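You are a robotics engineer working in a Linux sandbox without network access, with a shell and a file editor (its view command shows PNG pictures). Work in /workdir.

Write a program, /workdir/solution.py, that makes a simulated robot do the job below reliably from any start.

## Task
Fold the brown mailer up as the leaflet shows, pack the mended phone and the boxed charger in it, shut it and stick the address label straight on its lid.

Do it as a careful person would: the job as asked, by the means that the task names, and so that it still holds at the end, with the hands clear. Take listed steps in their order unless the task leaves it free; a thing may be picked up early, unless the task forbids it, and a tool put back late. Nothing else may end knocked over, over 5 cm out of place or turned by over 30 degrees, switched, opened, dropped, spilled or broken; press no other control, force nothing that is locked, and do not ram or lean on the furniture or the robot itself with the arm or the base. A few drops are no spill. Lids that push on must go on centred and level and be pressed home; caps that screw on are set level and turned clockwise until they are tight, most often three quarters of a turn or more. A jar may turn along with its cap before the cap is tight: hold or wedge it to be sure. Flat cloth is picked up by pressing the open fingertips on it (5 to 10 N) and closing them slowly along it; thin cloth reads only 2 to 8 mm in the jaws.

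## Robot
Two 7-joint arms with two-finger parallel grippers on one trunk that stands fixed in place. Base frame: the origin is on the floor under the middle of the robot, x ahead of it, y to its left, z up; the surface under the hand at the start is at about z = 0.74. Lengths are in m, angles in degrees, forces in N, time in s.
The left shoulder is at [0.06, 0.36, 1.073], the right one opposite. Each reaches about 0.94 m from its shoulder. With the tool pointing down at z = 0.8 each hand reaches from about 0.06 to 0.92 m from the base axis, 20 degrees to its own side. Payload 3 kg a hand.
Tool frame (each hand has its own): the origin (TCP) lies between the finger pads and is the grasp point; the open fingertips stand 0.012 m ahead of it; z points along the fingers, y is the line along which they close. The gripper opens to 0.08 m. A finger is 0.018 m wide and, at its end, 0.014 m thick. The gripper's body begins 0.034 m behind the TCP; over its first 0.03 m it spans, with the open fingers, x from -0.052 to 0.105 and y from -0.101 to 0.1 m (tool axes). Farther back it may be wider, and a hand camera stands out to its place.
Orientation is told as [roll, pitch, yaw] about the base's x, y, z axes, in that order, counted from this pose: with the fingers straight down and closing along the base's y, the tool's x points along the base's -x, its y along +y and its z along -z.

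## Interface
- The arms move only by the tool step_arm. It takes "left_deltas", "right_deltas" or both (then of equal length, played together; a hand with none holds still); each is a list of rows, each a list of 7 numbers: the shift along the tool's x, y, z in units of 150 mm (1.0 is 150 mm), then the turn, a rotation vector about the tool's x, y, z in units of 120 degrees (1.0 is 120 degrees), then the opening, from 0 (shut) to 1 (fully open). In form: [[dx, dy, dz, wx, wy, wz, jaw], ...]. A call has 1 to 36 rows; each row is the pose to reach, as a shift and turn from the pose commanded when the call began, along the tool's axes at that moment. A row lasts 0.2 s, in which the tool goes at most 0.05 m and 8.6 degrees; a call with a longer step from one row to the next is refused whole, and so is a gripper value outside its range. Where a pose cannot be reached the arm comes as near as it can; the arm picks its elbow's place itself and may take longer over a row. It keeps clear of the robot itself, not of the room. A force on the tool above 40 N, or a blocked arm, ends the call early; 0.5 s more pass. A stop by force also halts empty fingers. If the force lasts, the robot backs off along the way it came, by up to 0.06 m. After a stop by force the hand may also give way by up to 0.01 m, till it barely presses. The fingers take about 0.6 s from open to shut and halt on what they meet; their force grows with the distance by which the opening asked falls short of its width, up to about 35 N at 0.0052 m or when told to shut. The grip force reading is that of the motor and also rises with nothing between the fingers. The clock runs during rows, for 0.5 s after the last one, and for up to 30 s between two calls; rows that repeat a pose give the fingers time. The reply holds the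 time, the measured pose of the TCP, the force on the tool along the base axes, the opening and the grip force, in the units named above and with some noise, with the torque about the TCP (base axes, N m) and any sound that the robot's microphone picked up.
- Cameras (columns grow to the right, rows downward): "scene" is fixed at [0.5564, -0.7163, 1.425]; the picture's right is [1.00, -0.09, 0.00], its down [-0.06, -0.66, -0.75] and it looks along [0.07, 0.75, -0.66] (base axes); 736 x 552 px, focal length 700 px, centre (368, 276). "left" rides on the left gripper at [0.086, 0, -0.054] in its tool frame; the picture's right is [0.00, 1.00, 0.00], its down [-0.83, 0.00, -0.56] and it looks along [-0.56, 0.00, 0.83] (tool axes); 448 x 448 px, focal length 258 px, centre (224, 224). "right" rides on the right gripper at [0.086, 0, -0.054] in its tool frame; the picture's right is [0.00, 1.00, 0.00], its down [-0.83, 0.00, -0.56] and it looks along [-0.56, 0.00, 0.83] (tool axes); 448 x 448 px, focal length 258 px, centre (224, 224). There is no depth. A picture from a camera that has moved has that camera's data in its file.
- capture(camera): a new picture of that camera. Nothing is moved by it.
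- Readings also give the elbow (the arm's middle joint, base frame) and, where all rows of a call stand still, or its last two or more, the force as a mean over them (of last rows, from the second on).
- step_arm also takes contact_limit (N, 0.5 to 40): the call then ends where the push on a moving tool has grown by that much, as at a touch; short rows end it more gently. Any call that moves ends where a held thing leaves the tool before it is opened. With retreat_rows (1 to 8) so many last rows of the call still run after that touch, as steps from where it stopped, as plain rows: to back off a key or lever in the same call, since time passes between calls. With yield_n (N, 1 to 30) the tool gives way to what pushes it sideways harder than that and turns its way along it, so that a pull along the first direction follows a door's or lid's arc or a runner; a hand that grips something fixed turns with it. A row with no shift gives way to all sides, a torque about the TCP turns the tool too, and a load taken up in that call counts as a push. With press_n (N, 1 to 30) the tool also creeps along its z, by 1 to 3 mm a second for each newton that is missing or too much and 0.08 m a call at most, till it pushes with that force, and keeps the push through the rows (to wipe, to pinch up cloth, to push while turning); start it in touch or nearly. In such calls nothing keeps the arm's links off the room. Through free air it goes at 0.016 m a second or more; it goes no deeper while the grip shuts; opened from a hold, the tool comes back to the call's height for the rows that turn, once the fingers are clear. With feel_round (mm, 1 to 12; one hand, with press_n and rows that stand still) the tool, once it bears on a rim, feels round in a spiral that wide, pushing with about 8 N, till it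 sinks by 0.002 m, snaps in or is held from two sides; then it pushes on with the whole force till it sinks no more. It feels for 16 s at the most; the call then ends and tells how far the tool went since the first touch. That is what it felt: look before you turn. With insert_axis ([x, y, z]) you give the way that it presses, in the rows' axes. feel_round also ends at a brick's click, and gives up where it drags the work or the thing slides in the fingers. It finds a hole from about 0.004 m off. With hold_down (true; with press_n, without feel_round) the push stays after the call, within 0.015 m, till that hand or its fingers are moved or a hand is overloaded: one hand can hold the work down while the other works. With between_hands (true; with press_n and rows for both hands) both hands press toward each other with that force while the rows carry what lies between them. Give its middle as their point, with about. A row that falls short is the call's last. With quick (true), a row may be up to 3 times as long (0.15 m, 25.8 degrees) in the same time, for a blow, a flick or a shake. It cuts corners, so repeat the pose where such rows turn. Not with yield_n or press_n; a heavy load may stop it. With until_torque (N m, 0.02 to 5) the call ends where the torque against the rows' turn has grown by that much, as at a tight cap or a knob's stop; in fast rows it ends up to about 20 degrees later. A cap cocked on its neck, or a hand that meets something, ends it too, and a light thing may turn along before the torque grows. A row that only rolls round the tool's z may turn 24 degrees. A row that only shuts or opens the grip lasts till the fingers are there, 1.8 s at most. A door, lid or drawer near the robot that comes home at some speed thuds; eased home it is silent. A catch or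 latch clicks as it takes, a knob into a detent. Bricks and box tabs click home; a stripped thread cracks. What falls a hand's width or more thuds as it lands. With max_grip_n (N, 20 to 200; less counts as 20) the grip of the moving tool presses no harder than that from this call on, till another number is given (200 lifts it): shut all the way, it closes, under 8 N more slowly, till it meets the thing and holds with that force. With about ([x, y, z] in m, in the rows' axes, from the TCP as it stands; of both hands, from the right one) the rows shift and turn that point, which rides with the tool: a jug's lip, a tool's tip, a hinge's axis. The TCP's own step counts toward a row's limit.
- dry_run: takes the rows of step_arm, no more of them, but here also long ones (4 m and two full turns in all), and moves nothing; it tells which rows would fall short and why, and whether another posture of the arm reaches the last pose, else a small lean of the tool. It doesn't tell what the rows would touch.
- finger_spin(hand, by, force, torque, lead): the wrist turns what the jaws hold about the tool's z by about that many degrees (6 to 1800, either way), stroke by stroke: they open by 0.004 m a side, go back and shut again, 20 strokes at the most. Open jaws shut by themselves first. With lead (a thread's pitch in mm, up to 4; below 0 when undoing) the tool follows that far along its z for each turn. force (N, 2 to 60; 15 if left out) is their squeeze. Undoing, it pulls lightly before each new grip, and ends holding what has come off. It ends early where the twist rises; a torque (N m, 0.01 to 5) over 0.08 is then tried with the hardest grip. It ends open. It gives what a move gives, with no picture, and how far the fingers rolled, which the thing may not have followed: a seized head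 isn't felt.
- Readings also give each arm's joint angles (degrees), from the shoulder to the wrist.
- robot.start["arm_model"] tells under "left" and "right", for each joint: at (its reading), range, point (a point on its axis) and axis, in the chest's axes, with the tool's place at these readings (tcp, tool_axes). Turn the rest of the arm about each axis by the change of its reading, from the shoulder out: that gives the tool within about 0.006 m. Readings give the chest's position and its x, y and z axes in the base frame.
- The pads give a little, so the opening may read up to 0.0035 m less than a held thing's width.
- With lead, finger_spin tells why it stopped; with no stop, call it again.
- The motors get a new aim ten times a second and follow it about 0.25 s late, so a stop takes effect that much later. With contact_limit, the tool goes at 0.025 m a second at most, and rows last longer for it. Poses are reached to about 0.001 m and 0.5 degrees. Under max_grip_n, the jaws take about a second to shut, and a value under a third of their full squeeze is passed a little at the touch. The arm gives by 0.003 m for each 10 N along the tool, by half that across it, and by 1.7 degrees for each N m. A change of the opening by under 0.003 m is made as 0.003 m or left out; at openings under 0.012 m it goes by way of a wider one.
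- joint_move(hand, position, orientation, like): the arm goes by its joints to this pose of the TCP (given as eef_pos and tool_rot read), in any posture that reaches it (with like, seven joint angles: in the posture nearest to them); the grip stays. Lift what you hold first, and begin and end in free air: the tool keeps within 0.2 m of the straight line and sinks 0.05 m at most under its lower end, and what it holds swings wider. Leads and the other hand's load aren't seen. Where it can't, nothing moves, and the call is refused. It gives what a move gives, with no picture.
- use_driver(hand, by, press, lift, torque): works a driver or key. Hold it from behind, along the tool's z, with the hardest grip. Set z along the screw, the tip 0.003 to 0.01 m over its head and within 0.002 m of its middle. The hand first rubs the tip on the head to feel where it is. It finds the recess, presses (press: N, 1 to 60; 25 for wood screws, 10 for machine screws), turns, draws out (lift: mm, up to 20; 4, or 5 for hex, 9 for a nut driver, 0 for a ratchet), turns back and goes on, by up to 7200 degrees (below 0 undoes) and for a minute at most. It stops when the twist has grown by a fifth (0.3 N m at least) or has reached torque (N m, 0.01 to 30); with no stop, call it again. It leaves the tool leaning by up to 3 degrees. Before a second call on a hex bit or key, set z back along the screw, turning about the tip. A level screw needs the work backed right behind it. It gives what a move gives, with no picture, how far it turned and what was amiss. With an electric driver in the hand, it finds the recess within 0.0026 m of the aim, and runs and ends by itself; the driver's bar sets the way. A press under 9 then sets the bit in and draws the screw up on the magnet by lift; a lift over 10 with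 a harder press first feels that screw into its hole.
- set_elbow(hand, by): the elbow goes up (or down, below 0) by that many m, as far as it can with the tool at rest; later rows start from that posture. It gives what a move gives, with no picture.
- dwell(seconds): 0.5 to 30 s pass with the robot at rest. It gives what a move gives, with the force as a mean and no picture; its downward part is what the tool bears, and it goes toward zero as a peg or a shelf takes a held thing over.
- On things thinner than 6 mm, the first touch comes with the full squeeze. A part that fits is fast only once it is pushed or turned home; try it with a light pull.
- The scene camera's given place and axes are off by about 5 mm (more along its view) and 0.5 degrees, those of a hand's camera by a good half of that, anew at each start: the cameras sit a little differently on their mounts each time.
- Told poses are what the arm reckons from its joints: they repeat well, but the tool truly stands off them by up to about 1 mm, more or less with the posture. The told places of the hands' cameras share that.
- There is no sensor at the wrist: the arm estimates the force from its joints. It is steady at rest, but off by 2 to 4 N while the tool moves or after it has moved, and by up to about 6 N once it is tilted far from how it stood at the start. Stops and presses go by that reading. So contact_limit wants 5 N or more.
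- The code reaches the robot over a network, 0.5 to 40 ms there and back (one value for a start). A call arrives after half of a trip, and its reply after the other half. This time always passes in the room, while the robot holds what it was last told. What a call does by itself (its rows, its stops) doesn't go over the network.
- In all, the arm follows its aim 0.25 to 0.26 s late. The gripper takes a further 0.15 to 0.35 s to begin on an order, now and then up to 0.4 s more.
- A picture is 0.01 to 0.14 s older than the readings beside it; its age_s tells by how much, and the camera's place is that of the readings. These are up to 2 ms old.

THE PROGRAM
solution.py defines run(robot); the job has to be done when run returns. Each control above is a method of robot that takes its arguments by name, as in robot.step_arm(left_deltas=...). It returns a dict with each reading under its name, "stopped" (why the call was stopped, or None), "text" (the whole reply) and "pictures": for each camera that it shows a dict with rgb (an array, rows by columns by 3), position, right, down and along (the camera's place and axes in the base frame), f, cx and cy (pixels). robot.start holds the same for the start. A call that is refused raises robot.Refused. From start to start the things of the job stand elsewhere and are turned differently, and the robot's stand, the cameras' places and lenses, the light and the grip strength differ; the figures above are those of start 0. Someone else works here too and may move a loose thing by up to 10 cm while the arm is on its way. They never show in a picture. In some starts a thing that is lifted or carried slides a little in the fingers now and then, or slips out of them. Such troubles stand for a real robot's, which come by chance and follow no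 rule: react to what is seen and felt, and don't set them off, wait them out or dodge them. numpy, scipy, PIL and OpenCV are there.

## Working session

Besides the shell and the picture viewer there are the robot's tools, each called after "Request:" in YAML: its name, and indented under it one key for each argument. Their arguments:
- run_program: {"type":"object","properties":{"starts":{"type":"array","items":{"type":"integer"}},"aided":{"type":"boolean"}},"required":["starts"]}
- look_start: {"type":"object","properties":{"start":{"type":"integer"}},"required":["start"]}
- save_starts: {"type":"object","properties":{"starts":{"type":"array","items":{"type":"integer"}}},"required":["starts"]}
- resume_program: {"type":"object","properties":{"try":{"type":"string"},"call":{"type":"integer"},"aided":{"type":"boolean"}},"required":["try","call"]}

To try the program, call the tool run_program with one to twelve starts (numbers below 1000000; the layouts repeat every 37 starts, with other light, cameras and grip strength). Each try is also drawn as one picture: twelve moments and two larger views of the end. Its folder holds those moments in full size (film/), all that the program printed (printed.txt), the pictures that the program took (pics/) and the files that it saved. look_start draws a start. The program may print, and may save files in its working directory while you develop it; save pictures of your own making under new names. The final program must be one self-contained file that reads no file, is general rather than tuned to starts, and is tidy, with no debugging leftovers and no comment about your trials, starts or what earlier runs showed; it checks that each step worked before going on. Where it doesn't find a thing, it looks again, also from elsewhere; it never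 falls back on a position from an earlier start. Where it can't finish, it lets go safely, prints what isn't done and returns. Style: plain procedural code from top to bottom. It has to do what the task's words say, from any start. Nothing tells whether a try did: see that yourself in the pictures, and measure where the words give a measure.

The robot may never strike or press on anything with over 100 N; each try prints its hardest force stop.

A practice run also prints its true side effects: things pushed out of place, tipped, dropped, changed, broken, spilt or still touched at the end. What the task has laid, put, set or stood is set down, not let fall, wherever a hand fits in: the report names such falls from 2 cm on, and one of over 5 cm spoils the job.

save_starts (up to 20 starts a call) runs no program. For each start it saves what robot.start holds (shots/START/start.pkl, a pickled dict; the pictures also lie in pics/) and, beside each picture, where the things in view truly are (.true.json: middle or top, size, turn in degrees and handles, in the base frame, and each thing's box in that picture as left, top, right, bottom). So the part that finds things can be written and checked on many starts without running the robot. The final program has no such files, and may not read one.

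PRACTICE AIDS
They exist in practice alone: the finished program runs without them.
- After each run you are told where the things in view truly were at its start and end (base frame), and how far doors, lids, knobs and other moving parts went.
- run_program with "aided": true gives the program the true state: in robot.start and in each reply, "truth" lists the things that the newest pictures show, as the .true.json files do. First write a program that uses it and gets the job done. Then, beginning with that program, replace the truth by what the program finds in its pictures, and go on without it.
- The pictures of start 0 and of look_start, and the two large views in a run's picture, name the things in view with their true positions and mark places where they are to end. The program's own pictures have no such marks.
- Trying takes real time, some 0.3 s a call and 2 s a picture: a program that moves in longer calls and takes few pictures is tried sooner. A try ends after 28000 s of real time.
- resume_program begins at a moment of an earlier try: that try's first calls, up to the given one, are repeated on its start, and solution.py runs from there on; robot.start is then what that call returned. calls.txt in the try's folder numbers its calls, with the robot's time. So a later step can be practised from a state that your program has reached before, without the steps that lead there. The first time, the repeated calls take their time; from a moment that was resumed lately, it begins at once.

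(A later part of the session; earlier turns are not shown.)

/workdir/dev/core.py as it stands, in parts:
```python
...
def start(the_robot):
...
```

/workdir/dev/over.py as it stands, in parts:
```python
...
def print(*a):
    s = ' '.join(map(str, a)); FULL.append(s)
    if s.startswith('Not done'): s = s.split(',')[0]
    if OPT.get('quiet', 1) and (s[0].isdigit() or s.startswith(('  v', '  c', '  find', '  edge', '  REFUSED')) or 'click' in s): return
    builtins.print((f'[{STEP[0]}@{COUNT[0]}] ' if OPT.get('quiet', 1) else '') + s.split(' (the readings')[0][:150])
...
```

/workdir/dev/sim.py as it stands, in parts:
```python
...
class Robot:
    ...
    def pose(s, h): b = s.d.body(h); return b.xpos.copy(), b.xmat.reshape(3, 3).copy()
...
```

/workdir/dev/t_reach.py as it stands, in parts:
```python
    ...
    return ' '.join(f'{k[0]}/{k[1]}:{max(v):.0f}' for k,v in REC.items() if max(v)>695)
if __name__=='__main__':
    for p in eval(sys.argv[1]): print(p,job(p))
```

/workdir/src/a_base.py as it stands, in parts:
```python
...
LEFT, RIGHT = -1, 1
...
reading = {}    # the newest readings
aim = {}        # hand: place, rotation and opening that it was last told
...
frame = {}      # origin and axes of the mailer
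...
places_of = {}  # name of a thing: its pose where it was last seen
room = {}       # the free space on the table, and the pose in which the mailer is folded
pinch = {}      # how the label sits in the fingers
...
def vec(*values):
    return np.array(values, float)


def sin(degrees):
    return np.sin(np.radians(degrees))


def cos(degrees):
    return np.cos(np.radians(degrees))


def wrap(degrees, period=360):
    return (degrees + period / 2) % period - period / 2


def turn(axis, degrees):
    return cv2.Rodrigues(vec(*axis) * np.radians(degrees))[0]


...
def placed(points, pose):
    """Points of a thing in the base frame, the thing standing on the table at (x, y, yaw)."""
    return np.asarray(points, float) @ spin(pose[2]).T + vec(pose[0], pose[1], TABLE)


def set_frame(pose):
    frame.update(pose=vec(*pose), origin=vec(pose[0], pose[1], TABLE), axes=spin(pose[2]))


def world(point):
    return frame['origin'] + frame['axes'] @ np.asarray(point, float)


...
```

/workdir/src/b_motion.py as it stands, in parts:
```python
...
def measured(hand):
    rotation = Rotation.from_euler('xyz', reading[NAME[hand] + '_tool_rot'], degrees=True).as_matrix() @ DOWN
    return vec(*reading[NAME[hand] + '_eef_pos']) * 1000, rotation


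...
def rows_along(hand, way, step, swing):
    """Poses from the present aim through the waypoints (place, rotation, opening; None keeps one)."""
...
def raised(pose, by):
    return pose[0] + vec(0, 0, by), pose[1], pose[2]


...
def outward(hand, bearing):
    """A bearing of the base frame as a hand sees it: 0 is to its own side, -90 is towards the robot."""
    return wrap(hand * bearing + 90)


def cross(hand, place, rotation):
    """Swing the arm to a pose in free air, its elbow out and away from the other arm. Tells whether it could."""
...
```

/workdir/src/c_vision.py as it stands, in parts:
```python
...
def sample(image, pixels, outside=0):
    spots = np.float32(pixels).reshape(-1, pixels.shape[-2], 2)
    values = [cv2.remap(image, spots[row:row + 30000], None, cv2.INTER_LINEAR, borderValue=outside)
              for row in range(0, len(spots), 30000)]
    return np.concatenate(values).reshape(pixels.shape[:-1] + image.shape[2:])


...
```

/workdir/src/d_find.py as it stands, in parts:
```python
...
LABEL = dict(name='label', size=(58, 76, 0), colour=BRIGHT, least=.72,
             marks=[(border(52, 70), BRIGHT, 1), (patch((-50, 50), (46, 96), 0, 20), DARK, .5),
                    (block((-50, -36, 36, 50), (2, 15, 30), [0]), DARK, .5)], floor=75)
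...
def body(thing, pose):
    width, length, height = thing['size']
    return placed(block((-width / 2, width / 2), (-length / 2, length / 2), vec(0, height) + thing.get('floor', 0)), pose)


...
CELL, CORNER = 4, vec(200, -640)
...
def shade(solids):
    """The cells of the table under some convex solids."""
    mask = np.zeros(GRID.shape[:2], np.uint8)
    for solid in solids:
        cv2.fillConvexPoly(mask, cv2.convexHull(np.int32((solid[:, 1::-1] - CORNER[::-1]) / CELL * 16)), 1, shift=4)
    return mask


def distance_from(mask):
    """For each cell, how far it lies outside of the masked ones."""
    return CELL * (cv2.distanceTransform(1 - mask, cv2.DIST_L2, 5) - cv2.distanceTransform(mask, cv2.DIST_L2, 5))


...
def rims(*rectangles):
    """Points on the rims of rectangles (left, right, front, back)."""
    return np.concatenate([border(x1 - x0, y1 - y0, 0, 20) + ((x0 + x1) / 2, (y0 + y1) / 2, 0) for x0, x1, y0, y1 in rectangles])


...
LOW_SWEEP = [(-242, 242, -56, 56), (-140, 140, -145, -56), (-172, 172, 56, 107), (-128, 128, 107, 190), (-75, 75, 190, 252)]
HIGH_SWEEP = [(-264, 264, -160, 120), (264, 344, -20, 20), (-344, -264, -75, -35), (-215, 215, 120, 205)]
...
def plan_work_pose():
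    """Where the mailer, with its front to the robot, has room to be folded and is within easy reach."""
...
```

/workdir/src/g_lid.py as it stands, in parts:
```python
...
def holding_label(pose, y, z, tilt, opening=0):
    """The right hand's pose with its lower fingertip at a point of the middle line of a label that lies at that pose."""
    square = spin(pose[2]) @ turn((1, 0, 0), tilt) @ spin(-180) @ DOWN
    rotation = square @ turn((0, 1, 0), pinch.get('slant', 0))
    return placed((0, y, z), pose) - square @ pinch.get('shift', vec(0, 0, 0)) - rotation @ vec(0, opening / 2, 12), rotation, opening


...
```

View /workdir/view/a.png

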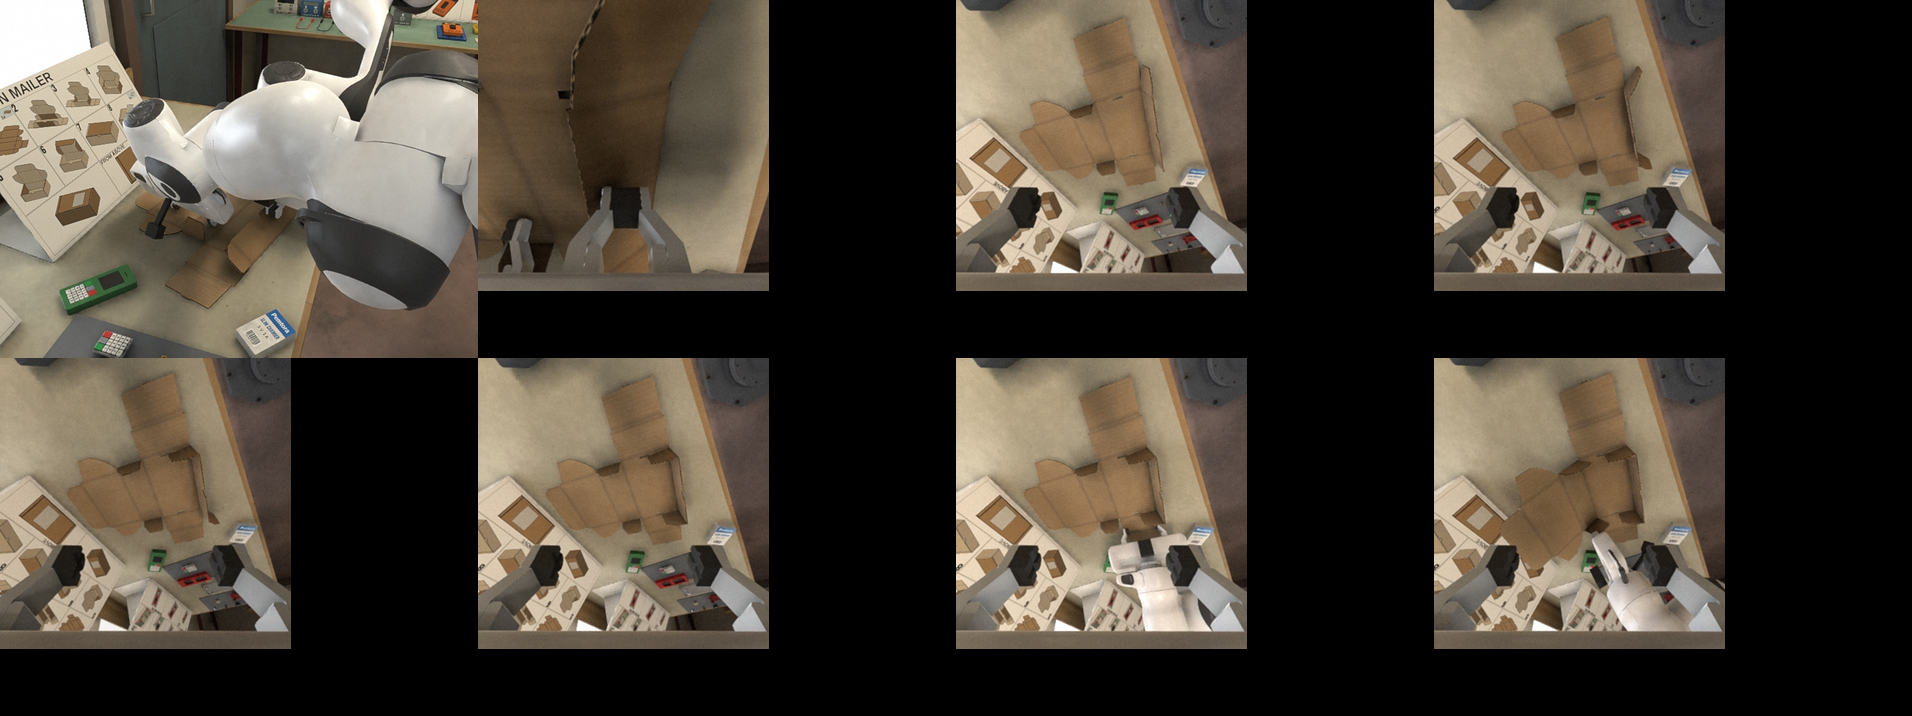

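```bash
cd /workdir && cat > dev/common.py <<'E'
import sys,glob,pickle,re,numpy as np
src=''.join(open(f).read() for f in sorted(glob.glob('/workdir/src/*.py')))
exec(src)
np.set_printoptions(precision=0,suppress=True,linewidth=200)
def layouts(step=1):
    out={}
    for d in sorted(glob.glob('/workdir/runs/0[5-9]*_start*')):
        try: S=pickle.load(open(d+'/log.pkl','rb'))[0]
        except Exception: continue
        if 0 in S and step in S: out[int(d.split('start')[-1])%37]=(d,pickle.loads(S[step][1]))
    return dict(sorted(out.items()))
def load(z):
    for k in ('aim','mount','frame','bend','locked','places_of','room','unsure','pinch'): globals()[k].clear(); globals()[k].update(z.get(k,()))
E
cat > dev/t_room.py <<'E'
exec(open('/workdir/dev/common.py').read())
try: LY=pickle.load(open('/workdir/dev/ly.pkl','rb'))
except Exception: LY=layouts(); pickle.dump(LY,open('/workdir/dev/ly.pkl','wb'))
def clear(dist,rects,pose):
    return sample(dist,((placed(rims(*rects),pose)[:,:2]-CORNER)[None,:,::-1]/CELL),-99).min()
for n,(d,z) in LY.items():
    load(z); lab=shade([body(LABEL,places_of['label'])]); L=distance_from(lab); T=distance_from(room['tall']); F=distance_from(room['low'])
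    g=room['goal']; room['tall']=room['tall']|lab; h=plan_work_pose()
    a=[clear(L,HIGH_SWEEP,g),clear(T,HIGH_SWEEP,g),clear(T,LOW_SWEEP,g),clear(F,LOW_SWEEP,g)]
    b=[clear(L,HIGH_SWEEP,h),clear(T,HIGH_SWEEP,h),clear(T,LOW_SWEEP,h),clear(F,LOW_SWEEP,h)]
    if min(a)<22: print(n,g,np.array(a),h,np.array(b),'edge',room['edge'])
E
python3 dev/t_room.py
```

```text
0 [545.  10. -90.] [ 52.  21.  35. 128.] [545.  10. -90.] [ 52.  21.  35. 128.] edge 406.0
1 [560.  70. -74.] [44. 15. 25. 14.] [560.  70. -74.] [44. 15. 25. 14.] edge 402.0
4 [495.  70. -94.] [ 39.  18.  57. 113.] [495.  70. -94.] [ 39.  18.  57. 113.] edge 354.0
5 [495.  20. -90.] [51. 18. 73. 18.] [495.  20. -90.] [51. 18. 73. 18.] edge 354.0
6 [ 595.  -10. -106.] [13. 19. 26. 42.] [ 595.   10. -106.] [19. 33. 28. 22.] edge 454.0
7 [595.  85. -90.] [ 51.  18.  28. 101.] [595.  85. -90.] [ 51.  18.  28. 101.] edge 454.0
8 [500. -20. -90.] [14. 34. 40. 58.] [500. -10. -90.] [22. 38. 40. 48.] edge 358.0
9 [590.   5. -90.] [54. 20. 42. 37.] [590.   5. -90.] [54. 20. 42. 37.] edge 450.0
10 [490.  85. -90.] [44. 20. 68. 53.] [490.  85. -90.] [44. 20. 68. 53.] edge 350.0
11 [640. -30. -90.] [86. 71. 28. 20.] [640. -30. -90.] [86. 71. 28. 20.] edge 502.0
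12 [495. -30. -90.] [70. 32. 64. 20.] [495. -30. -90.] [70. 32. 64. 20.] edge 354.0
15 [490.  65. -94.] [17. 26. 13. 22.] [490.  65. -94.] [17. 26. 13. 22.] edge 306.0
17 [495. -20. -90.] [21. 41. 33. 58.] [495. -20. -90.] [21. 41. 33. 58.] edge 354.0
19 [ 490. -120.  -82.] [ 40.  11.  11. 104.] [ 490. -120.  -82.] [ 40.  11.  11. 104.] edge 302.0
22 [590. -35. -86.] [85. 19. 30. 22.] [590. -35. -86.] [85. 19. 30. 22.] edge 402.0
23 [490.  10. -90.] [43. 21. 18. 28.] [490.  10. -90.] [43. 21. 18. 28.] edge 306.0
25 [530. 110. -90.] [50. 18. 26. 28.] [530. 110. -90.] [50. 18. 26. 28.] edge 350.0
26 [595.  95. -90.] [51. 19. 33. 43.] [595.  95. -90.] [51. 19. 33. 43.] edge 454.0
27 [540. -30. -90.] [73. 75. 28. 20.] [540. -30. -90.] [73. 75. 28. 20.] edge 402.0
28 [535.  15. -90.] [59. 19. 45. 23.] [535.  15. -90.] [59. 19. 45. 23.] edge 350.0
30 [490. -30. -90.] [104.  93.  59.  20.] [490. -30. -90.] [104.  93.  59.  20.] edge 350.0
33 [590. -30. -90.] [144. 101.  54.  20.] [590. -30. -90.] [144. 101.  54.  20.] edge 450.0
34 [640.  70. -90.] [26. 19. 48. 68.] [640.  70. -90.] [26. 19. 48. 68.] edge 502.0
35 [495. -15. -90.] [ 53.  21.  57. 105.] [495. -15. -90.] [ 53.  21.  57. 105.] edge 354.0
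```

```bash
cd /workdir && python3 - <<'E'
import pickle,numpy as np
st=pickle.load(open(__import__('glob').glob('shots/*/start.pkl')[0],'rb'))
m=st['arm_model']['right']; print({k:(v if k!='joints' else [(j['range']) for j in v]) for k,v in m.items()} if isinstance(m,dict) else m)
I=lambda v:','.join(f'{x:.0f}' for x in v)
for run,a,b in (('076_start62',575,592),('076_start56',586,593),('076_start56',609,627)):
    S,L,C=pickle.load(open(f'runs/{run}/log.pkl','rb')); print(run)
    for n,k,r in C:
        if a<=n<=b: print(n,k[0],f"{r['clock']:.0f}",I(np.array(r['right_eef_pos'])*1000),'rot',I(r['right_tool_rot']),'q',I(r['right_joint angles']))
exec(open('dev/common.py').read())
LY=pickle.load(open('dev/ly.pkl','rb'))
print(sorted((int(np.linalg.norm(z['places_of']['label'][:2]-(60,-360))),n,int(wrap(z['places_of']['label'][2]))) for n,(d,z) in LY.items()))
E
```

```text
{'at': [5.53, -0.07, 4.25, 130.98, 0.0, 49.14, 9.76], 'range': [[-164.0, 164.0], [-99.0, 99.0], [-164.0, 164.0], [6.0, 174.0], [-164.0, 164.0], [-33.0, 179.0], [-209.0, 119.0]], 'point': [[0.06, -0.36, 0.0], [0.06, -0.36, 0.0], [0.0596, -0.36, 0.316], [0.1409, -0.346, 0.3161], [0.4802, -0.2876, 0.127], [0.4802, -0.2876, 0.127], [0.5668, -0.2727, 0.02]], 'axis': [[0.0, 0.0, 1.0], [-0.0963, 0.9954, 0.0], [-0.0013, -0.0001, 1.0], [-0.1698, 0.9855, -0.0001], [0.7449, 0.1282, -0.6548], [-0.1698, 0.9855, -0.0002], [-0.0006, -0.0003, -1.0]], 'slides': [False, False, False, False, False, False, False], 'tcp': [0.5668, -0.2727, -0.08], 'tool_axes': [[-1.0, -0.0003, 0.0006], [-0.0003, 1.0, -0.0003], [-0.0006, -0.0003, -1.0]]}
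076_start62
575 j 1066 456,-256,953 rot 0,13,90 q -79,54,103,144,-64,80,-26
577 j 1067 559,-327,924 rot -32,-0,76 q -88,42,88,145,-101,42,-1
578 s 1072 419,-295,818 rot -32,0,76 q -54,12,58,158,-132,24,54
579 s 1078 419,-294,829 rot -32,0,77 q -54,7,59,158,-132,20,56
580 s 1079 421,-295,833 rot -33,0,77 q -54,6,59,158,-132,20,56
584 s 1082 421,-295,877 rot -33,0,77 q -52,-9,58,157,-130,5,61
585 s 1083 421,-295,940 rot -33,0,77 q -52,-27,55,155,-126,-14,60
586 s 1086 421,-295,940 rot -33,0,77 q -52,-27,55,156,-126,-14,60
587 s 1088 422,-296,980 rot -33,0,77 q -53,-34,54,152,-130,-24,64
588 j 1089 422,-296,980 rot -33,0,77 q -53,-34,54,152,-130,-24,64
590 s 1092 421,-296,1010 rot -84,12,57 q -47,-98,85,156,-130,-19,116
592 s 1093 456,-212,1016 rot -57,7,60 q -59,-71,79,134,-143,-32,120
076_start56
587 j 1074 549,-499,925 rot -30,0,83 q -109,48,83,143,-95,31,-36
588 s 1079 359,-472,817 rot -30,0,82 q -124,38,71,164,-146,20,-0
589 s 1085 356,-472,829 rot -30,0,83 q -128,36,75,164,-145,18,-1
590 s 1086 356,-472,829 rot -30,0,83 q -128,36,75,164,-144,18,-1
591 s 1091 391,-476,901 rot -5,0,83 q -161,-11,137,136,-164,-33,60
592 s 1092 390,-476,903 rot -5,0,82 q -161,-10,136,136,-164,-33,61
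593 s 1093 391,-477,916 rot -7,1,83 q -148,-8,123,137,-165,-32,61
076_start56
609 j 1109 394,-432,953 rot -0,13,90 q -114,78,109,158,-77,95,-45
612 j 1114 361,-622,926 rot -30,0,-2 q -59,-14,20,162,-57,22,14
613 s 1119 367,-399,818 rot -30,-0,-2 q -44,2,44,164,-67,35,64
614 s 1125 368,-396,828 rot -30,-0,-2 q -43,-1,44,165,-62,34,60
615 s 1126 368,-396,828 rot -30,-0,-2 q -43,-1,44,165,-62,34,60
616 s 1131 366,-434,906 rot 0,-0,-2 q -15,-22,2,171,1,32,-13
617 s 1134 361,-601,912 rot 0,0,-2 q -26,-11,-14,158,-5,32,-34
618 s 1135 361,-601,939 rot -0,0,-2 q -26,-16,-13,157,-6,38,-33
619 j 1141 494,-139,940 rot -50,-0,-174 q -76,80,82,142,-51,39,-143
620 s 1143 493,-138,901 rot -50,-0,-174 q -74,81,76,142,-54,36,-145
622 j 1147 487,-144,910 rot -56,-6,106 q -76,84,79,158,-154,61,-1
623 s 1149 488,-144,867 rot -55,-7,106 q -73,81,73,155,-160,58,6
625 s 1150 487,-144,857 rot -55,-7,105 q -72,81,71,155,-162,59,7
626 s 1155 480,-144,829 rot -55,-7,105 q -50,42,66,151,-164,48,50
627 s 1158 480,-145,874 rot -55,-7,105 q -59,35,76,152,-158,42,50
[(345, 19, -97), (377, 28, -102), (390, 25, -104), (439, 5, -83), (445, 1, -93), (448, 22, -58), (449, 20, -89), (481, 12, -53), (486, 15, -93), (495, 26, -86), (509, 6, -97), (511, 17, -98), (536, 23, -67), (544, 9, -67), (544, 10, -63), (574, 29, -82), (575, 30, -80), (586, 16, -71), (589, 3, -92), (594, 27, -117), (595, 8, -116), (598, 13, -94), (601, 36, -97), (605, 35, -67), (610, 4, -70), (615, 18, -75), (623, 2, -94), (626, 24, -71), (637, 31, -94), (640, 14, -119), (646, 0, -78), (650, 32, -63), (658, 21, -74), (678, 34, -119), (708, 11, -76), (712, 7, -60), (732, 33, -52)]
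```

```bash
cd /workdir && cat > dev/kin.py <<'E'
exec(open('/workdir/dev/common.py').read())
_st=pickle.load(open(glob.glob('/workdir/shots/*/start.pkl')[0],'rb'))
AM={LEFT:_st['arm_model']['left'],RIGHT:_st['arm_model']['right']}
def fk(h,q):
    m=AM[h]; R=np.eye(3); t=vec(0,0,1073); P=[];A=[]
    for a,p,x,at0 in zip(q,m['point'],m['axis'],m['at']):
        p=vec(*p)*1000; x=vec(*x)/np.linalg.norm(x); P.append(R@p+t); A.append(R@x); F=turn(x,a-at0); t=t+R@(p-F@p); R=R@F
    tcp=R@(vec(*m['tcp'])*1000)+t; T=R@np.array(m['tool_axes']).T
    J=np.array([np.r_[np.cross(a,tcp-p),a*200] for p,a in zip(P,A)]).T*np.pi/180
    return tcp,T,J,P
def ik(h,q,pos,rot,n=30,home=None,k=0):
    q=vec(*q); lo,hi=np.array(AM[h]['range']).T
    for _ in range(n):
        p,T,J,_=fk(h,q); e=np.r_[pos-p,Rotation.from_matrix(rot@T.T).as_rotvec()*200]
        if abs(e).max()<.2: break
        d=J.T@np.linalg.solve(J@J.T+np.eye(6)*.02,e); d*=min(1,8/abs(d).max()); q=np.clip(q+d,lo,hi)
    return q,abs(e).max()
def follow(h,q,rows):
    Q=[];err=0
    for p,R,_ in rows: q,e=ik(h,q,p,R); Q.append(q); err=max(err,e)
    return np.array(Q),err
E
cat > dev/t_kin.py <<'E'
exec(open('/workdir/dev/kin.py').read())
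# does a least-norm solver follow the logged postures?
for run,a,b in (('076_start62',577,579),('076_start56',587,591),('076_start56',612,617),('076_start56',622,626),('076_start68',0,0)):
    S,L,C=pickle.load(open(f'runs/{run}/log.pkl','rb')); C=[c for c in C if a<=c[0]<=b]
    for (n,k,r),(n2,k2,r2) in zip(C,C[1:]):
        reading.update(r); aim[RIGHT]=(*measured(RIGHT),0); reading.update(r2)
        Q,e=follow(RIGHT,r['right_joint angles'],rows_along(RIGHT,[(*measured(RIGHT),0)],8,3))
        print(n2,Q[-1],vec(*r2['right_joint angles']),round(e,1))
E
python3 dev/t_kin.py
```

```text
578 [ -84.   44.   79.  164. -128.   50.   27.] [ -54.   12.   58.  158. -132.   24.   54.] 0.1
579 [ -55.    8.   60.  158. -131.   20.   55.] [ -54.    7.   59.  158. -132.   20.   56.] 0.2
588 [-132.   51.   70.  166. -139.   29.  -19.] [-124.   38.   71.  164. -146.   20.   -0.] 0.2
589 [-128.   36.   75.  164. -145.   18.   -0.] [-128.   36.   75.  164. -145.   18.   -1.] 0.0
590 [-128.   36.   75.  164. -144.   18.   -1.] [-128.   36.   75.  164. -144.   18.   -1.] 0.0
591 [-139.  -18.  109.  138. -146.  -33.   42.] [-161.  -11.  137.  136. -164.  -33.   60.] 8.6
613 [-46.   2.  45. 164. -67.  35.  64.] [-44.   2.  44. 164. -67.  35.  64.] 0.1
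614 [-44.  -1.  45. 165. -62.  34.  60.] [-43.  -1.  44. 165. -62.  34.  60.] 0.2
615 [-43.  -1.  44. 165. -62.  34.  60.] [-43.  -1.  44. 165. -62.  34.  60.] 0.0
616 [-17. -23.   4. 171.   3.  32. -14.] [-15. -22.   2. 171.   1.  32. -13.] 0.0
617 [-26. -11. -13. 158.  -5.  33. -34.] [-26. -11. -14. 158.  -5.  32. -34.] 0.1
623 [ -74.   85.   72.  155. -161.   59.    2.] [ -73.   81.   73.  155. -160.   58.    6.] 0.1
625 [ -72.   81.   71.  155. -162.   59.    7.] [ -72.   81.   71.  155. -162.   59.    7.] 0.0
626 [ -67.   72.   68.  153. -164.   57.   19.] [ -50.   42.   66.  151. -164.   48.   50.] 6.0
```

```bash
cd /workdir && cat > dev/t_kin2.py <<'E'
exec(open('/workdir/dev/kin.py').read())
LY=pickle.load(open('/workdir/dev/ly.pkl','rb'))
def nearest(h,pos,rot,like):
    like=vec(*like); best=None
    for seed in (like,like*vec(1,.3,.3,1,.3,1,1),like*vec(1,1,1,1,-1,1,1),like*vec(0,.3,0,1,0,1,1)):
        q,e=ik(h,seed,pos,rot,100)
        if e>1: continue
        for _ in range(40):
            J=fk(h,q)[2]; nv=np.linalg.svd(J)[2][-1]; q2,e=ik(h,q+nv*np.clip(nv@(like-q),-4,4),pos,rot)
            if e<1: q=q2
        if best is None or np.linalg.norm(q-like)<np.linalg.norm(best-like): best=q
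    return best
def like_of(h,rot):
    camera = outward(h, np.degrees(np.arctan2(rot[1, 0], rot[0, 0])))
    return [-70, 55, 75, 140, -80, 60, float(np.clip(-35 - camera, -200, 110))]
def rep(Q,e): return f"q4<{Q[:,3].max():.0f} q5 {Q[:,4].min():.0f}..{Q[:,4].max():.0f} q6>{Q[:,5].min():.0f} q7<{Q[:,6].max():.0f}"+(' SHORT' if e>1 else '')
if __name__=='__main__':
  for n in (19,28,25,5,22):
    load(LY[n][1]); pose=places_of['label']; set_frame(room['goal'])
    distance = np.linalg.norm(pose[:2] - (60, -360)); clear = 10 + max(480 - distance, 0), 160
    for tilt in (32,40):
      for slant in (-40,-25,0,25,40):
        pinch.update(slant=slant,shift=vec(0,0,0)); under = min(22, 13 * cos(tilt) / sin(tilt)); wide = min(80, (under + 8) / sin(tilt))
        f=lambda y,z,o=0,t=tilt: holding_label(pose,y,z,t,o)
        aim[RIGHT]=f(*clear,wide); q=nearest(RIGHT,*aim[RIGHT][:2],like_of(RIGHT,aim[RIGHT][1]))
        if q is None: print(n,tilt,slant,'none'); continue
        Q,e=follow(RIGHT,q,rows_along(RIGHT,[f(-46,115,wide),f(-46,75-under,wide),f(-28,76,wide),f(-28,76),f(-8,125),f(*clear)],12,4))
        def holding(laid):
            point = vec(0, 36 - laid - (62 - laid) * sin(55), 62 + (62 - laid) * cos(55))
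            return holding_label(vec(*world((22, 0, 0))[:2], frame['pose'][2]), *point[1:], 55)
        aim[RIGHT]=raised(holding(0),60); q=nearest(RIGHT,*aim[RIGHT][:2],like_of(RIGHT,aim[RIGHT][1]))
        print(n,tilt,slant,rep(Q,e),'| lay',rep(*follow(RIGHT,q,rows_along(RIGHT,[holding(0),holding(38)],12,4))) if tilt==32 and q is not None else '')
E
python3 dev/t_kin2.py
```

```text
19 32 -40 q4<165 q5 -74..-65 q6>43 q7<-90 | lay q4<149 q5 -157..-143 q6>16 q7<-28
19 32 -25 q4<171 q5 -98..-79 q6>28 q7<-71 | lay q4<156 q5 -164..-156 q6>39 q7<-18 SHORT
19 32 0 q4<174 q5 -139..-104 q6>29 q7<-30 | lay q4<160 q5 -160..-149 q6>71 q7<22
19 32 25 q4<174 q5 -134..-104 q6>35 q7<20 SHORT | lay q4<151 q5 -122..-115 q6>84 q7<42
19 32 40 q4<174 q5 -118..-101 q6>57 q7<24 SHORT | lay q4<143 q5 -107..-101 q6>96 q7<43
19 40 -40 q4<168 q5 -74..-67 q6>37 q7<-95 | lay 
19 40 -25 q4<173 q5 -102..-86 q6>17 q7<-71 | lay 
19 40 0 q4<174 q5 -156..-120 q6>25 q7<-25 SHORT | lay 
19 40 25 q4<174 q5 -145..-120 q6>20 q7<53 SHORT | lay 
19 40 40 q4<174 q5 -118..-99 q6>29 q7<51 SHORT | lay 
28 32 -40 q4<166 q5 -100..-77 q6>21 q7<-70 | lay q4<137 q5 -164..-162 q6>37 q7<4 SHORT
28 32 -25 q4<166 q5 -129..-94 q6>22 q7<-36 | lay q4<142 q5 -164..-159 q6>57 q7<25 SHORT
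28 32 0 q4<171 q5 -137..-107 q6>45 q7<1 | lay q4<137 q5 -138..-130 q6>79 q7<36
28 32 25 q4<168 q5 -114..-100 q6>62 q7<22 | lay q4<123 q5 -110..-105 q6>96 q7<38
28 32 40 q4<161 q5 -98..-90 q6>71 q7<26 | lay q4<111 q5 -100..-97 q6>109 q7<37
28 40 -40 q4<167 q5 -109..-85 q6>13 q7<-70 | lay 
28 40 -25 q4<167 q5 -143..-111 q6>21 q7<-34 | lay 
28 40 0 q4<174 q5 -152..-122 q6>46 q7<8 SHORT | lay 
28 40 25 q4<172 q5 -121..-110 q6>63 q7<32 | lay 
28 40 40 q4<164 q5 -102..-94 q6>71 q7<37 | lay 
25 32 -40 q4<163 q5 -135..-99 q6>20 q7<-30 | lay q4<129 q5 -164..-163 q6>44 q7<17 SHORT
25 32 -25 q4<167 q5 -145..-110 q6>33 q7<-6 | lay q4<132 q5 -164..-155 q6>65 q7<20
25 32 0 q4<168 q5 -129..-106 q6>52 q7<21 | lay q4<124 q5 -132..-126 q6>82 q7<35
25 32 25 q4<159 q5 -98..-90 q6>68 q7<30 | lay q4<106 q5 -109..-105 q6>100 q7<34
25 32 40 q4<151 q5 -86..-79 q6>84 q7<31 | lay q4<91 q5 -101..-98 q6>113 q7<31
25 40 -40 q4<165 q5 -147..-115 q6>22 q7<-32 | lay 
25 40 -25 q4<170 q5 -159..-126 q6>37 q7<-6 | lay 
25 40 0 q4<172 q5 -140..-120 q6>56 q7<28 | lay 
25 40 25 q4<162 q5 -103..-96 q6>69 q7<40 | lay 
25 40 40 q4<153 q5 -89..-82 q6>85 q7<40 | lay 
5 32 -40 q4<151 q5 -71..-62 q6>40 q7<-93 | lay q4<143 q5 -164..-164 q6>42 q7<7 SHORT
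5 32 -25 q4<155 q5 -93..-77 q6>28 q7<-75 | lay q4<147 q5 -164..-159 q6>61 q7<33 SHORT
5 32 0 q4<158 q5 -130..-104 q6>36 q7<-30 | lay q4<141 q5 -135..-127 q6>82 q7<40
5 32 25 q4<162 q5 -132..-111 q6>57 q7<-0 | lay q4<126 q5 -107..-102 q6>98 q7<42
5 32 40 q4<160 q5 -121..-106 q6>67 q7<12 | lay q4<114 q5 -96..-93 q6>110 q7<41
5 40 -40 q4<154 q5 -73..-65 q6>36 q7<-99 | lay 
5 40 -25 q4<157 q5 -101..-85 q6>20 q7<-76 | lay 
5 40 0 q4<161 q5 -144..-120 q6>34 q7<-27 | lay 
5 40 25 q4<166 q5 -145..-124 q6>59 q7<7 | lay 
5 40 40 q4<164 q5 -129..-115 q6>69 q7<21 | lay 
22 32 -40 q4<132 q5 -52..-45 q6>68 q7<-121 | lay q4<129 q5 -163..-150 q6>22 q7<-7
22 32 -25 q4<142 q5 -66..-58 q6>55 q7<-112 | lay q4<136 q5 -164..-155 q6>45 q7<-3 SHORT
22 32 0 q4<153 q5 -101..-85 q6>31 q7<-86 | lay q4<137 q5 -148..-140 q6>71 q7<24
22 32 25 q4<158 q5 -146..-122 q6>38 q7<-44 | lay q4<126 q5 -120..-115 q6>89 q7<32
22 32 40 q4<162 q5 -158..-133 q6>52 q7<-21 | lay q4<116 q5 -109..-105 q6>102 q7<32
22 40 -40 q4<134 q5 -51..-45 q6>66 q7<-127 | lay 
22 40 -25 q4<144 q5 -65..-59 q6>52 q7<-118 | lay 
22 40 0 q4<154 q5 -103..-91 q6>22 q7<-87 | lay 
22 40 25 q4<158 q5 -156..-134 q6>33 q7<-42 | lay 
22 40 40 q4<164 q5 -164..-144 q6>46 q7<-2 SHORT | lay 
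```

```bash
cd /workdir && python3 - <<'E'
import pickle,numpy as np
S,L,C=pickle.load(open(f'runs/076_start62/log.pkl','rb'))
for n,k,r in C:
    if 578<=n<=580: print(n,r['stopped'],r['right_wrist_force'],r['right_ft_torque'],r['right_finger_gap'],r['right_finger_force'],r['right_elbow'])
for l in L:
    if l['n'] in (576,581,582,583): print(l['n'],l['cam'],[t for t in l['truth'] if t['name']=='address label'])
print(pickle.loads(S[23][1])['places_of']['label'])
E
ls runs/076_start62/pics | grep -B1 -A5 scene | grep png | tr '\n' ' '
```

```text
578 None [0.3, -0.5, 0.9] [0.04, -0.07, -0.07] 0.0547 0.1 [0.1789, -0.4038, 1.3741]
579 None [-0.1, -1.2, 1.2] [0.12, -0.09, 0.15] 0.0117 0.1 [0.166, -0.385, 1.381]
580 stopped in row 1 (right hand): the force on the tool passed its limit at 40 N (the readings are from after the stop); the commanded pose is now the measured one [-0.7, -1.3, -0.5] [0.04, -0.15, -0.13] 0.0002 34.9 [0.163, -0.3808, 1.3823]
576 right [{'name': 'address label', 'centre': [0.446, -0.3, 0.815], 'size': [0.058, 0.076, 0.0], 'yaw': -103.0, 'tilt': 0, 'foot_top_z': [0.815, 0.816]}]
581 scene [{'name': 'address label', 'centre': [0.449, -0.301, 0.826], 'size': [0.058, 0.076, 0.0], 'yaw': -103.0, 'tilt': 8, 'foot_top_z': [0.815, 0.837]}]
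582 left [{'name': 'address label', 'centre': [0.449, -0.301, 0.826], 'size': [0.058, 0.076, 0.0], 'yaw': -103.0, 'tilt': 6, 'foot_top_z': [0.815, 0.837]}]
583 right [{'name': 'address label', 'centre': [0.449, -0.301, 0.826], 'size': [0.058, 0.076, 0.0], 'yaw': -103.0, 'tilt': 4, 'foot_top_z': [0.815, 0.837]}]
[ 446.1339556  -300.73671807  255.84339714]
45:ctx9: fixes 1-8 of summary in; go() single hand; unsure set; pinch (label pose in fingers), lies_in_box, label_on_lid written (to be checked on pictures)
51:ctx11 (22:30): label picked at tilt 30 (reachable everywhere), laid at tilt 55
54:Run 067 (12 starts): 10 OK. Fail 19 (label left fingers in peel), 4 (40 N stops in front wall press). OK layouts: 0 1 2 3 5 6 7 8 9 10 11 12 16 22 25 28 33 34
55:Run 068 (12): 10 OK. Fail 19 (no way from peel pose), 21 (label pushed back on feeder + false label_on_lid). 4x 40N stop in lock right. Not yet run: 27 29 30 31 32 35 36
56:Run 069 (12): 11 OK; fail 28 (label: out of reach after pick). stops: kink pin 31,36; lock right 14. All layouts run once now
```

```bash
cd /workdir && python3 - <<'E'
import pickle,numpy as np,glob
I=lambda v:','.join(f'{x:.0f}' for x in v)
for d in sorted(glob.glob('runs/06[6-9]_start*')):
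    if int(d.split('start')[1])%37 not in (19,25,28,5,1,22,20): continue
    try: S,L,C=pickle.load(open(d+'/log.pkl','rb'))
    except Exception: continue
    if 23 not in S: continue
    a=S[23][0]; print(d[5:],' | '.join(f"{k[0]} t{-r['right_tool_rot'][0]:.0f} {I(r['right_joint angles'])}" for n,k,r in C if a+3<=n<=a+8 and n!=a+6))
E
```

```text
066_start19 j t30 -150,25,101,167,-140,6,5 | s t30 -125,33,74,164,-148,17,6 | s t30 -125,32,76,164,-146,16,6 | s t30 -149,18,108,161,-128,-0,2 | s t30 -164,17,121,163,-116,-4,-11
066_start25 j t15 -96,55,93,161,-92,56,-6 | s t15 -89,54,82,159,-101,52,-1 | s t15 -89,54,82,159,-101,52,-1
066_start5 j t30 -114,48,81,158,-115,27,-31 | s t30 -105,55,70,154,-126,30,-25 | s t30 -105,55,71,154,-124,30,-26 | s t30 -108,48,84,153,-104,27,-35 | s t30 -115,47,93,155,-92,28,-43
067_start1 j t30 -94,44,88,159,-114,39,2 | s t30 -83,48,74,156,-126,42,9 | s t30 -83,47,75,155,-124,41,8 | s t30 -92,42,89,153,-106,37,-4 | s t30 -100,42,99,154,-97,38,-11
067_start19 j t30 -150,25,100,167,-139,6,3 | s t30 -126,34,74,164,-148,18,5 | s t30 -126,33,76,164,-146,17,4 | s t30 -141,23,97,163,-134,6,2 | s t30 -164,19,120,164,-124,-2,-4
068_start19 j t30 -150,25,100,167,-139,6,3 | s t30 -125,33,74,164,-149,17,7 | s t30 -125,32,76,163,-147,16,6 | s t30 -148,18,107,160,-129,-0,3 | s t30 -164,18,120,164,-114,-3,-13
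068_start20 j t30 -115,48,81,157,-114,27,-27 | s t30 -106,54,70,153,-127,31,-21 | s t30 -106,54,71,152,-125,31,-22 | s t30 -109,47,83,151,-105,28,-31 | s t30 -117,45,93,153,-93,28,-38
069_start19 j t30 -109,48,83,143,-96,32,-35 | s t30 -124,38,71,164,-146,20,-1 | s t30 -128,37,75,165,-144,18,-1
069_start25 j t32 -87,42,88,145,-101,42,-1 | s t32 -54,12,59,158,-132,24,53 | s t33 -55,7,60,158,-132,20,56
069_start28 j t30 -98,46,85,143,-99,37,-18 | s t30 -94,25,73,160,-140,24,30 | s t31 -101,22,80,161,-140,21,32
```

```bash
cd /workdir && cat > dev/t_kin3.py <<'E'
exec(open('/workdir/dev/t_kin2.py').read().split("if __name__")[0])
def follow2(h,q,rows,cap):
    Q=[];err=0
    for p,R,_ in rows:
        q,e=ik(h,q,p,R)
        for _ in range(10):
            if q[3]<=cap: break
            nv=np.linalg.svd(fk(h,q)[2])[2][-1]
            if abs(nv[3])<.02: break
            q,e=ik(h,q-nv*np.sign(nv[3])*min(2,(q[3]-cap)/abs(nv[3])+.01),p,R)
        Q.append(q); err=max(err,e)
    return np.array(Q),err
for n,cap in ((19,164),(28,160.5),(25,158),(5,160),(1,158),(22,160),(20,160)):
    load(LY[n][1]); pose=places_of['label']
    distance = np.linalg.norm(pose[:2] - (60, -360)); clear = 10 + max(480 - distance, 0), 160
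    tilt=np.interp(distance, (380, 440, 580), (30, 40, 47)); under = min(22, 13 * cos(tilt) / sin(tilt)); wide = min(80, (under + 8) / sin(tilt))
    pinch.update(slant=0,shift=vec(0,0,0))
    def f(y,z,o=0,t=0,roll=0):
        pinch['slant']=roll; return holding_label(pose,y,z,tilt-t,o)
    aim[RIGHT]=f(*clear,wide); q=nearest(RIGHT,*aim[RIGHT][:2],like_of(RIGHT,aim[RIGHT][1]))
    Q,e=follow2(RIGHT,q,rows_along(RIGHT,[f(-46,115,wide),f(-46,75-under,wide),f(-28,76,wide),f(-28,76)],8,3),cap); aim[RIGHT]=f(-28,76); q=Q[-1]
    print(n,'pick',q,rep(Q,e))
    for name,way in (('old',[f(-8,125),f(10,155),f(*clear)]),('untilt',[f(-8,125),f(10,155,0,30),f(*clear,0,30)]),('back',[f(5,108),f(45,140),f(max(clear[0],45),160)]),
        ('back+in',[f(5,108),f(45,140,0,0,30),f(max(clear[0],45),160,0,0,30)]),('back+out',[f(5,108),f(45,140,0,0,-30),f(max(clear[0],45),160,0,0,-30)]),
        ('low',[f(5,104),f(70,120),f(max(clear[0],70),140)])):
        Q,e=follow2(RIGHT,q,rows_along(RIGHT,way,8,3),cap); print('   ',name,rep(Q,e),Q[-1])
E
python3 dev/t_kin3.py
```

```text
19 pick [-125.   32.   75.  164. -149.   15.    8.] q4<164 q5 -149..-100 q6>4 q7<8
    old q4<163 q5 -148..-92 q6>-5 q7<8 [-88.  14.  57. 145. -92.  -2. -25.]
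    untilt q4<163 q5 -164..-130 q6>-33 q7<62 SHORT [-164.  -34.  143.  101. -154.  -33.   60.]
    back q4<163 q5 -148..-92 q6>-3 q7<8 [-86.  14.  56. 145. -92.  -2. -25.]
    back+in q4<164 q5 -148..-92 q6>9 q7<10 [-135.   -4.  121.  147.  -92.   23.   -2.]
    back+out q4<163 q5 -148..-139 q6>-33 q7<18 [ -75.   35.   41.  119. -144.  -33.   18.]
    low q4<163 q5 -148..-105 q6>3 q7<8 [ -88.   21.   57.  142. -105.    3.  -15.]
28 pick [ -86.   12.   71.  159. -148.   16.   50.] q4<160 q5 -152..-103 q6>7 q7<60
    old q4<158 q5 -164..-96 q6>-6 q7<80 SHORT [-90.  17.  72. 145. -96.  11.  -7.]
    untilt q4<158 q5 -164..-115 q6>-33 q7<82 SHORT [-164.  -32.  152.  100. -162.  -33.   80.]
    back q4<158 q5 -147..-95 q6>1 q7<50 [-73.  10.  55. 145. -95.   4.  -4.]
    back+in q4<158 q5 -147..-77 q6>7 q7<50 [-75.  15.  76. 144. -86.  49.  -0.]
    back+out q4<158 q5 -164..-144 q6>-18 q7<50 [ -81.   38.   60.  124. -162.  -18.   46.]
    low q4<158 q5 -147..-106 q6>6 q7<50 [ -67.   14.   49.  143. -106.    6.    5.]
25 pick [-155.   -5.  163.  157. -136.   15.   67.] q4<161 q5 -138..-106 q6>10 q7<70
    old q4<159 q5 -134..-95 q6>4 q7<64 [-162.   -3.  158.  146.  -95.    4.   14.]
    untilt q4<163 q5 -134..-47 q6>7 q7<64 [-80.  32.  82. 138. -47.  46. -39.]
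    back q4<156 q5 -134..-95 q6>4 q7<65 [-160.   -3.  156.  146.  -95.    4.   14.]
    back+in q4<156 q5 -134..-67 q6>11 q7<65 [-148.   -5.  162.  142.  -67.   44.    3.]
    back+out q4<156 q5 -164..-126 q6>-0 q7<119 SHORT [-164.   -5.  164.  130. -164.   -0.  119.]
    low q4<156 q5 -135..-106 q6>3 q7<65 [-157.   -8.  153.  143. -106.    3.   27.]
5 pick [-112.   68.   68.  156. -144.   35.  -24.] q4<160 q5 -145..-119 q6>32 q7<-24
    old q4<157 q5 -142..-121 q6>33 q7<-24 [-105.   63.   82.  149. -121.   34.  -29.]
    untilt q4<157 q5 -142..-71 q6>33 q7<-24 [-95.  52.  87. 140. -71.  52. -55.]
    back q4<156 q5 -142..-121 q6>35 q7<-24 [-105.   64.   82.  149. -121.   35.  -30.]
    back+in q4<156 q5 -142..-127 q6>35 q7<-6 [ -93.   60.   89.  154. -127.   74.   -8.]
    back+out q4<156 q5 -142..-67 q6>6 q7<-24 [-107.   70.   74.  147.  -67.   19.  -91.]
    low q4<156 q5 -142..-124 q6>35 q7<-24 [-100.   67.   78.  145. -124.   37.  -29.]
1 pick [ -74.   31.   71.  156. -144.   36.   38.] q4<158 q5 -145..-123 q6>27 q7<39
    old q4<156 q5 -143..-126 q6>19 q7<38 [ -80.   19.   79.  146. -126.   19.   26.]
    untilt q4<156 q5 -143..-50 q6>7 q7<38 [-79.  24.  82. 143. -50.  32. -44.]
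    back q4<155 q5 -143..-126 q6>19 q7<37 [ -79.   19.   78.  145. -126.   19.   27.]
    back+in q4<155 q5 -143..-95 q6>30 q7<37 [-58.  16.  75. 145. -95.  55.  16.]
    back+out q4<155 q5 -157..-137 q6>-2 q7<37 [ -82.   46.   70.  135. -155.   -2.   28.]
    low q4<155 q5 -143..-127 q6>24 q7<37 [ -70.   27.   69.  142. -127.   24.   23.]
22 pick [-120.   74.   62.  150. -102.   22.  -95.] q4<154 q5 -103..-91 q6>22 q7<-87
    old q4<152 q5 -101..-90 q6>22 q7<-87 [-113.   71.   77.  148.  -92.   27.  -87.]
    untilt q4<152 q5 -101..-69 q6>22 q7<-88 [-102.   57.   88.  141.  -69.   53.  -88.]
    back q4<150 q5 -102..-93 q6>22 q7<-86 [-113.   73.   78.  148.  -93.   29.  -87.]
    back+in q4<156 q5 -145..-100 q6>22 q7<-45 [-113.   80.   81.  156. -142.   54.  -46.]
    back+out q4<150 q5 -102..-50 q6>22 q7<-90 [-110.   87.   81.  136.  -50.   53. -125.]
    low q4<149 q5 -102..-99 q6>22 q7<-81 [-107.   76.   75.  143.  -99.   29.  -82.]
20 pick [-115.   71.   68.  156. -144.   38.  -22.] q4<160 q5 -146..-121 q6>36 q7<-22
    old q4<156 q5 -143..-123 q6>37 q7<-22 [-109.   66.   82.  150. -123.   38.  -27.]
    untilt q4<156 q5 -143..-75 q6>38 q7<-22 [-99.  56.  88. 140. -75.  55. -51.]
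    back q4<156 q5 -143..-123 q6>38 q7<-22 [-109.   67.   82.  149. -123.   39.  -28.]
    back+in q4<156 q5 -143..-127 q6>38 q7<-5 [ -95.   62.   88.  153. -127.   78.   -7.]
    back+out q4<156 q5 -143..-72 q6>9 q7<-22 [-110.   70.   73.  146.  -72.   17.  -85.]
    low q4<156 q5 -143..-126 q6>38 q7<-22 [-103.   70.   78.  144. -126.   40.  -27.]
```

```bash
cd /workdir && cat > dev/t_kin4.py <<'E'
exec(open('/workdir/dev/t_kin3.py').read().split("for n,cap")[0])
for n,cap in ((19,164),(28,160.5),(25,158),(1,158)):
    load(LY[n][1]); pose=places_of['label']
    distance = np.linalg.norm(pose[:2] - (60, -360)); clear = 10 + max(480 - distance, 0), 160
    for tilt in ((30,25) if n!=1 else (40,34)):
      for s0 in (0,12):
        under = min(22, 13 * cos(tilt) / sin(tilt)); wide = min(80, (under + 8) / sin(tilt))
        pinch.update(slant=0,shift=vec(0,0,0))
        def f(y,z,o=0,roll=0):
            pinch['slant']=roll; return holding_label(pose,y,z,tilt,o)
        aim[RIGHT]=f(*clear,wide,s0); q=nearest(RIGHT,*aim[RIGHT][:2],like_of(RIGHT,aim[RIGHT][1]))
        Q,e=follow2(RIGHT,q,rows_along(RIGHT,[f(-46,100,wide,s0),f(-46,75-under,wide,s0),f(-28,76,wide,s0),f(-28,76,0,s0)],8,3),cap); aim[RIGHT]=f(-28,76,0,s0); q=Q[-1]
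        Q2,e2=follow2(RIGHT,q,rows_along(RIGHT,[f(0,110,0,s0+10),f(45,140,0,35),f(max(clear[0],45),160,0,35)],8,3),cap)
        print(n,tilt,s0,'pick',q,rep(Q,e),'peel',rep(Q2,e2),Q2[-1])
E
python3 dev/t_kin4.py
```

```text
19 30 0 pick [-126.   33.   75.  164. -148.   16.    5.] q4<164 q5 -148..-100 q6>8 q7<5 peel q4<164 q5 -147..-91 q6>16 q7<16 [-158.   -3.  147.  146.  -91.   32.   -2.]
19 30 12 pick [-161.    1.  138.  163. -163.   15.   60.] q4<166 q5 -164..-105 q6>11 q7<66 SHORT peel q4<166 q5 -156..-91 q6>16 q7<52 [-161.   -3.  151.  146.  -91.   32.   -2.]
19 25 0 pick [-125.   31.   74.  164. -134.   15.   -8.] q4<164 q5 -134..-92 q6>5 q7<-8 peel q4<164 q5 -133..-82 q6>15 q7<1 [-149.   -4.  138.  146.  -82.   32.  -12.]
19 25 12 pick [-147.   -2.  124.  160. -157.    9.   54.] q4<165 q5 -164..-97 q6>5 q7<66 peel q4<166 q5 -146..-82 q6>11 q7<40 [-159.   -3.  149.  146.  -82.   32.  -12.]
28 30 0 pick [ -95.   18.   76.  160. -142.   19.   39.] q4<160 q5 -142..-103 q6>11 q7<39 peel q4<160 q5 -145..-108 q6>-33 q7<95 SHORT [-108.  -64.  100.  117. -145.  -33.   95.]
28 30 12 pick [-154.   -3.  148.  160. -128.   18.   46.] q4<164 q5 -131..-102 q6>15 q7<50 peel q4<161 q5 -122..-74 q6>19 q7<39 [-149.   -6.  152.  143.  -74.   40.   -2.]
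28 25 0 pick [ -97.   22.   75.  160. -128.   19.   21.] q4<160 q5 -128..-94 q6>9 q7<21 peel q4<160 q5 -164..-98 q6>-33 q7<109 SHORT [-114.  -55.  110.  112. -164.  -33.  109.]
28 25 12 pick [-126.   -7.  118.  158. -120.   10.   37.] q4<163 q5 -125..-94 q6>7 q7<45 peel q4<161 q5 -112..-62 q6>13 q7<28 [-119.  -10.  121.  143.  -62.   36.  -14.]
25 30 0 pick [-131.   -7.  140.  155. -137.   11.   70.] q4<160 q5 -141..-103 q6>8 q7<75 peel q4<159 q5 -129..-59 q6>11 q7<60 [-122.  -10.  139.  140.  -59.   46.   -2.]
25 30 12 pick [ -88.  -22.  102.  157. -102.    4.   47.] q4<162 q5 -105..-93 q6>2 q7<51 peel q4<159 q5 -91..-48 q6>3 q7<37 [-96. -18. 112. 141. -48.  39.  -9.]
25 25 0 pick [-127.  -10.  134.  152. -134.    3.   66.] q4<160 q5 -139..-94 q6>-2 q7<72 peel q4<159 q5 -123..-45 q6>3 q7<55 [-102.  -16.  117.  140.  -45.   42.  -15.]
25 25 12 pick [-67.  14.  76. 160. -97.  34.  24.] q4<161 q5 -100..-90 q6>34 q7<24 peel q4<159 q5 -93..-70 q6>34 q7<22 [-50.  21.  68. 136. -72.  67.  -0.]
1 40 0 pick [ -76.   33.   72.  156. -143.   38.   35.] q4<158 q5 -144..-122 q6>31 q7<36 peel q4<156 q5 -140..-93 q6>38 q7<35 [-54.  21.  75. 143. -93.  65.  16.]
1 40 12 pick [ -64.   26.   70.  157. -127.   46.   36.] q4<158 q5 -128..-116 q6>36 q7<37 peel q4<156 q5 -124..-93 q6>46 q7<35 [-53.  20.  73. 143. -93.  64.  16.]
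1 34 0 pick [ -83.   47.   74.  157. -132.   43.   15.] q4<158 q5 -133..-111 q6>39 q7<15 peel q4<156 q5 -129..-93 q6>44 q7<14 [-60.  33.  81. 142. -93.  74.   8.]
1 34 12 pick [ -75.   41.   77.  157. -122.   54.   19.] q4<158 q5 -123..-107 q6>52 q7<19 peel q4<156 q5 -119..-93 q6>55 q7<18 [-60.  33.  81. 142. -93.  74.   8.]
```

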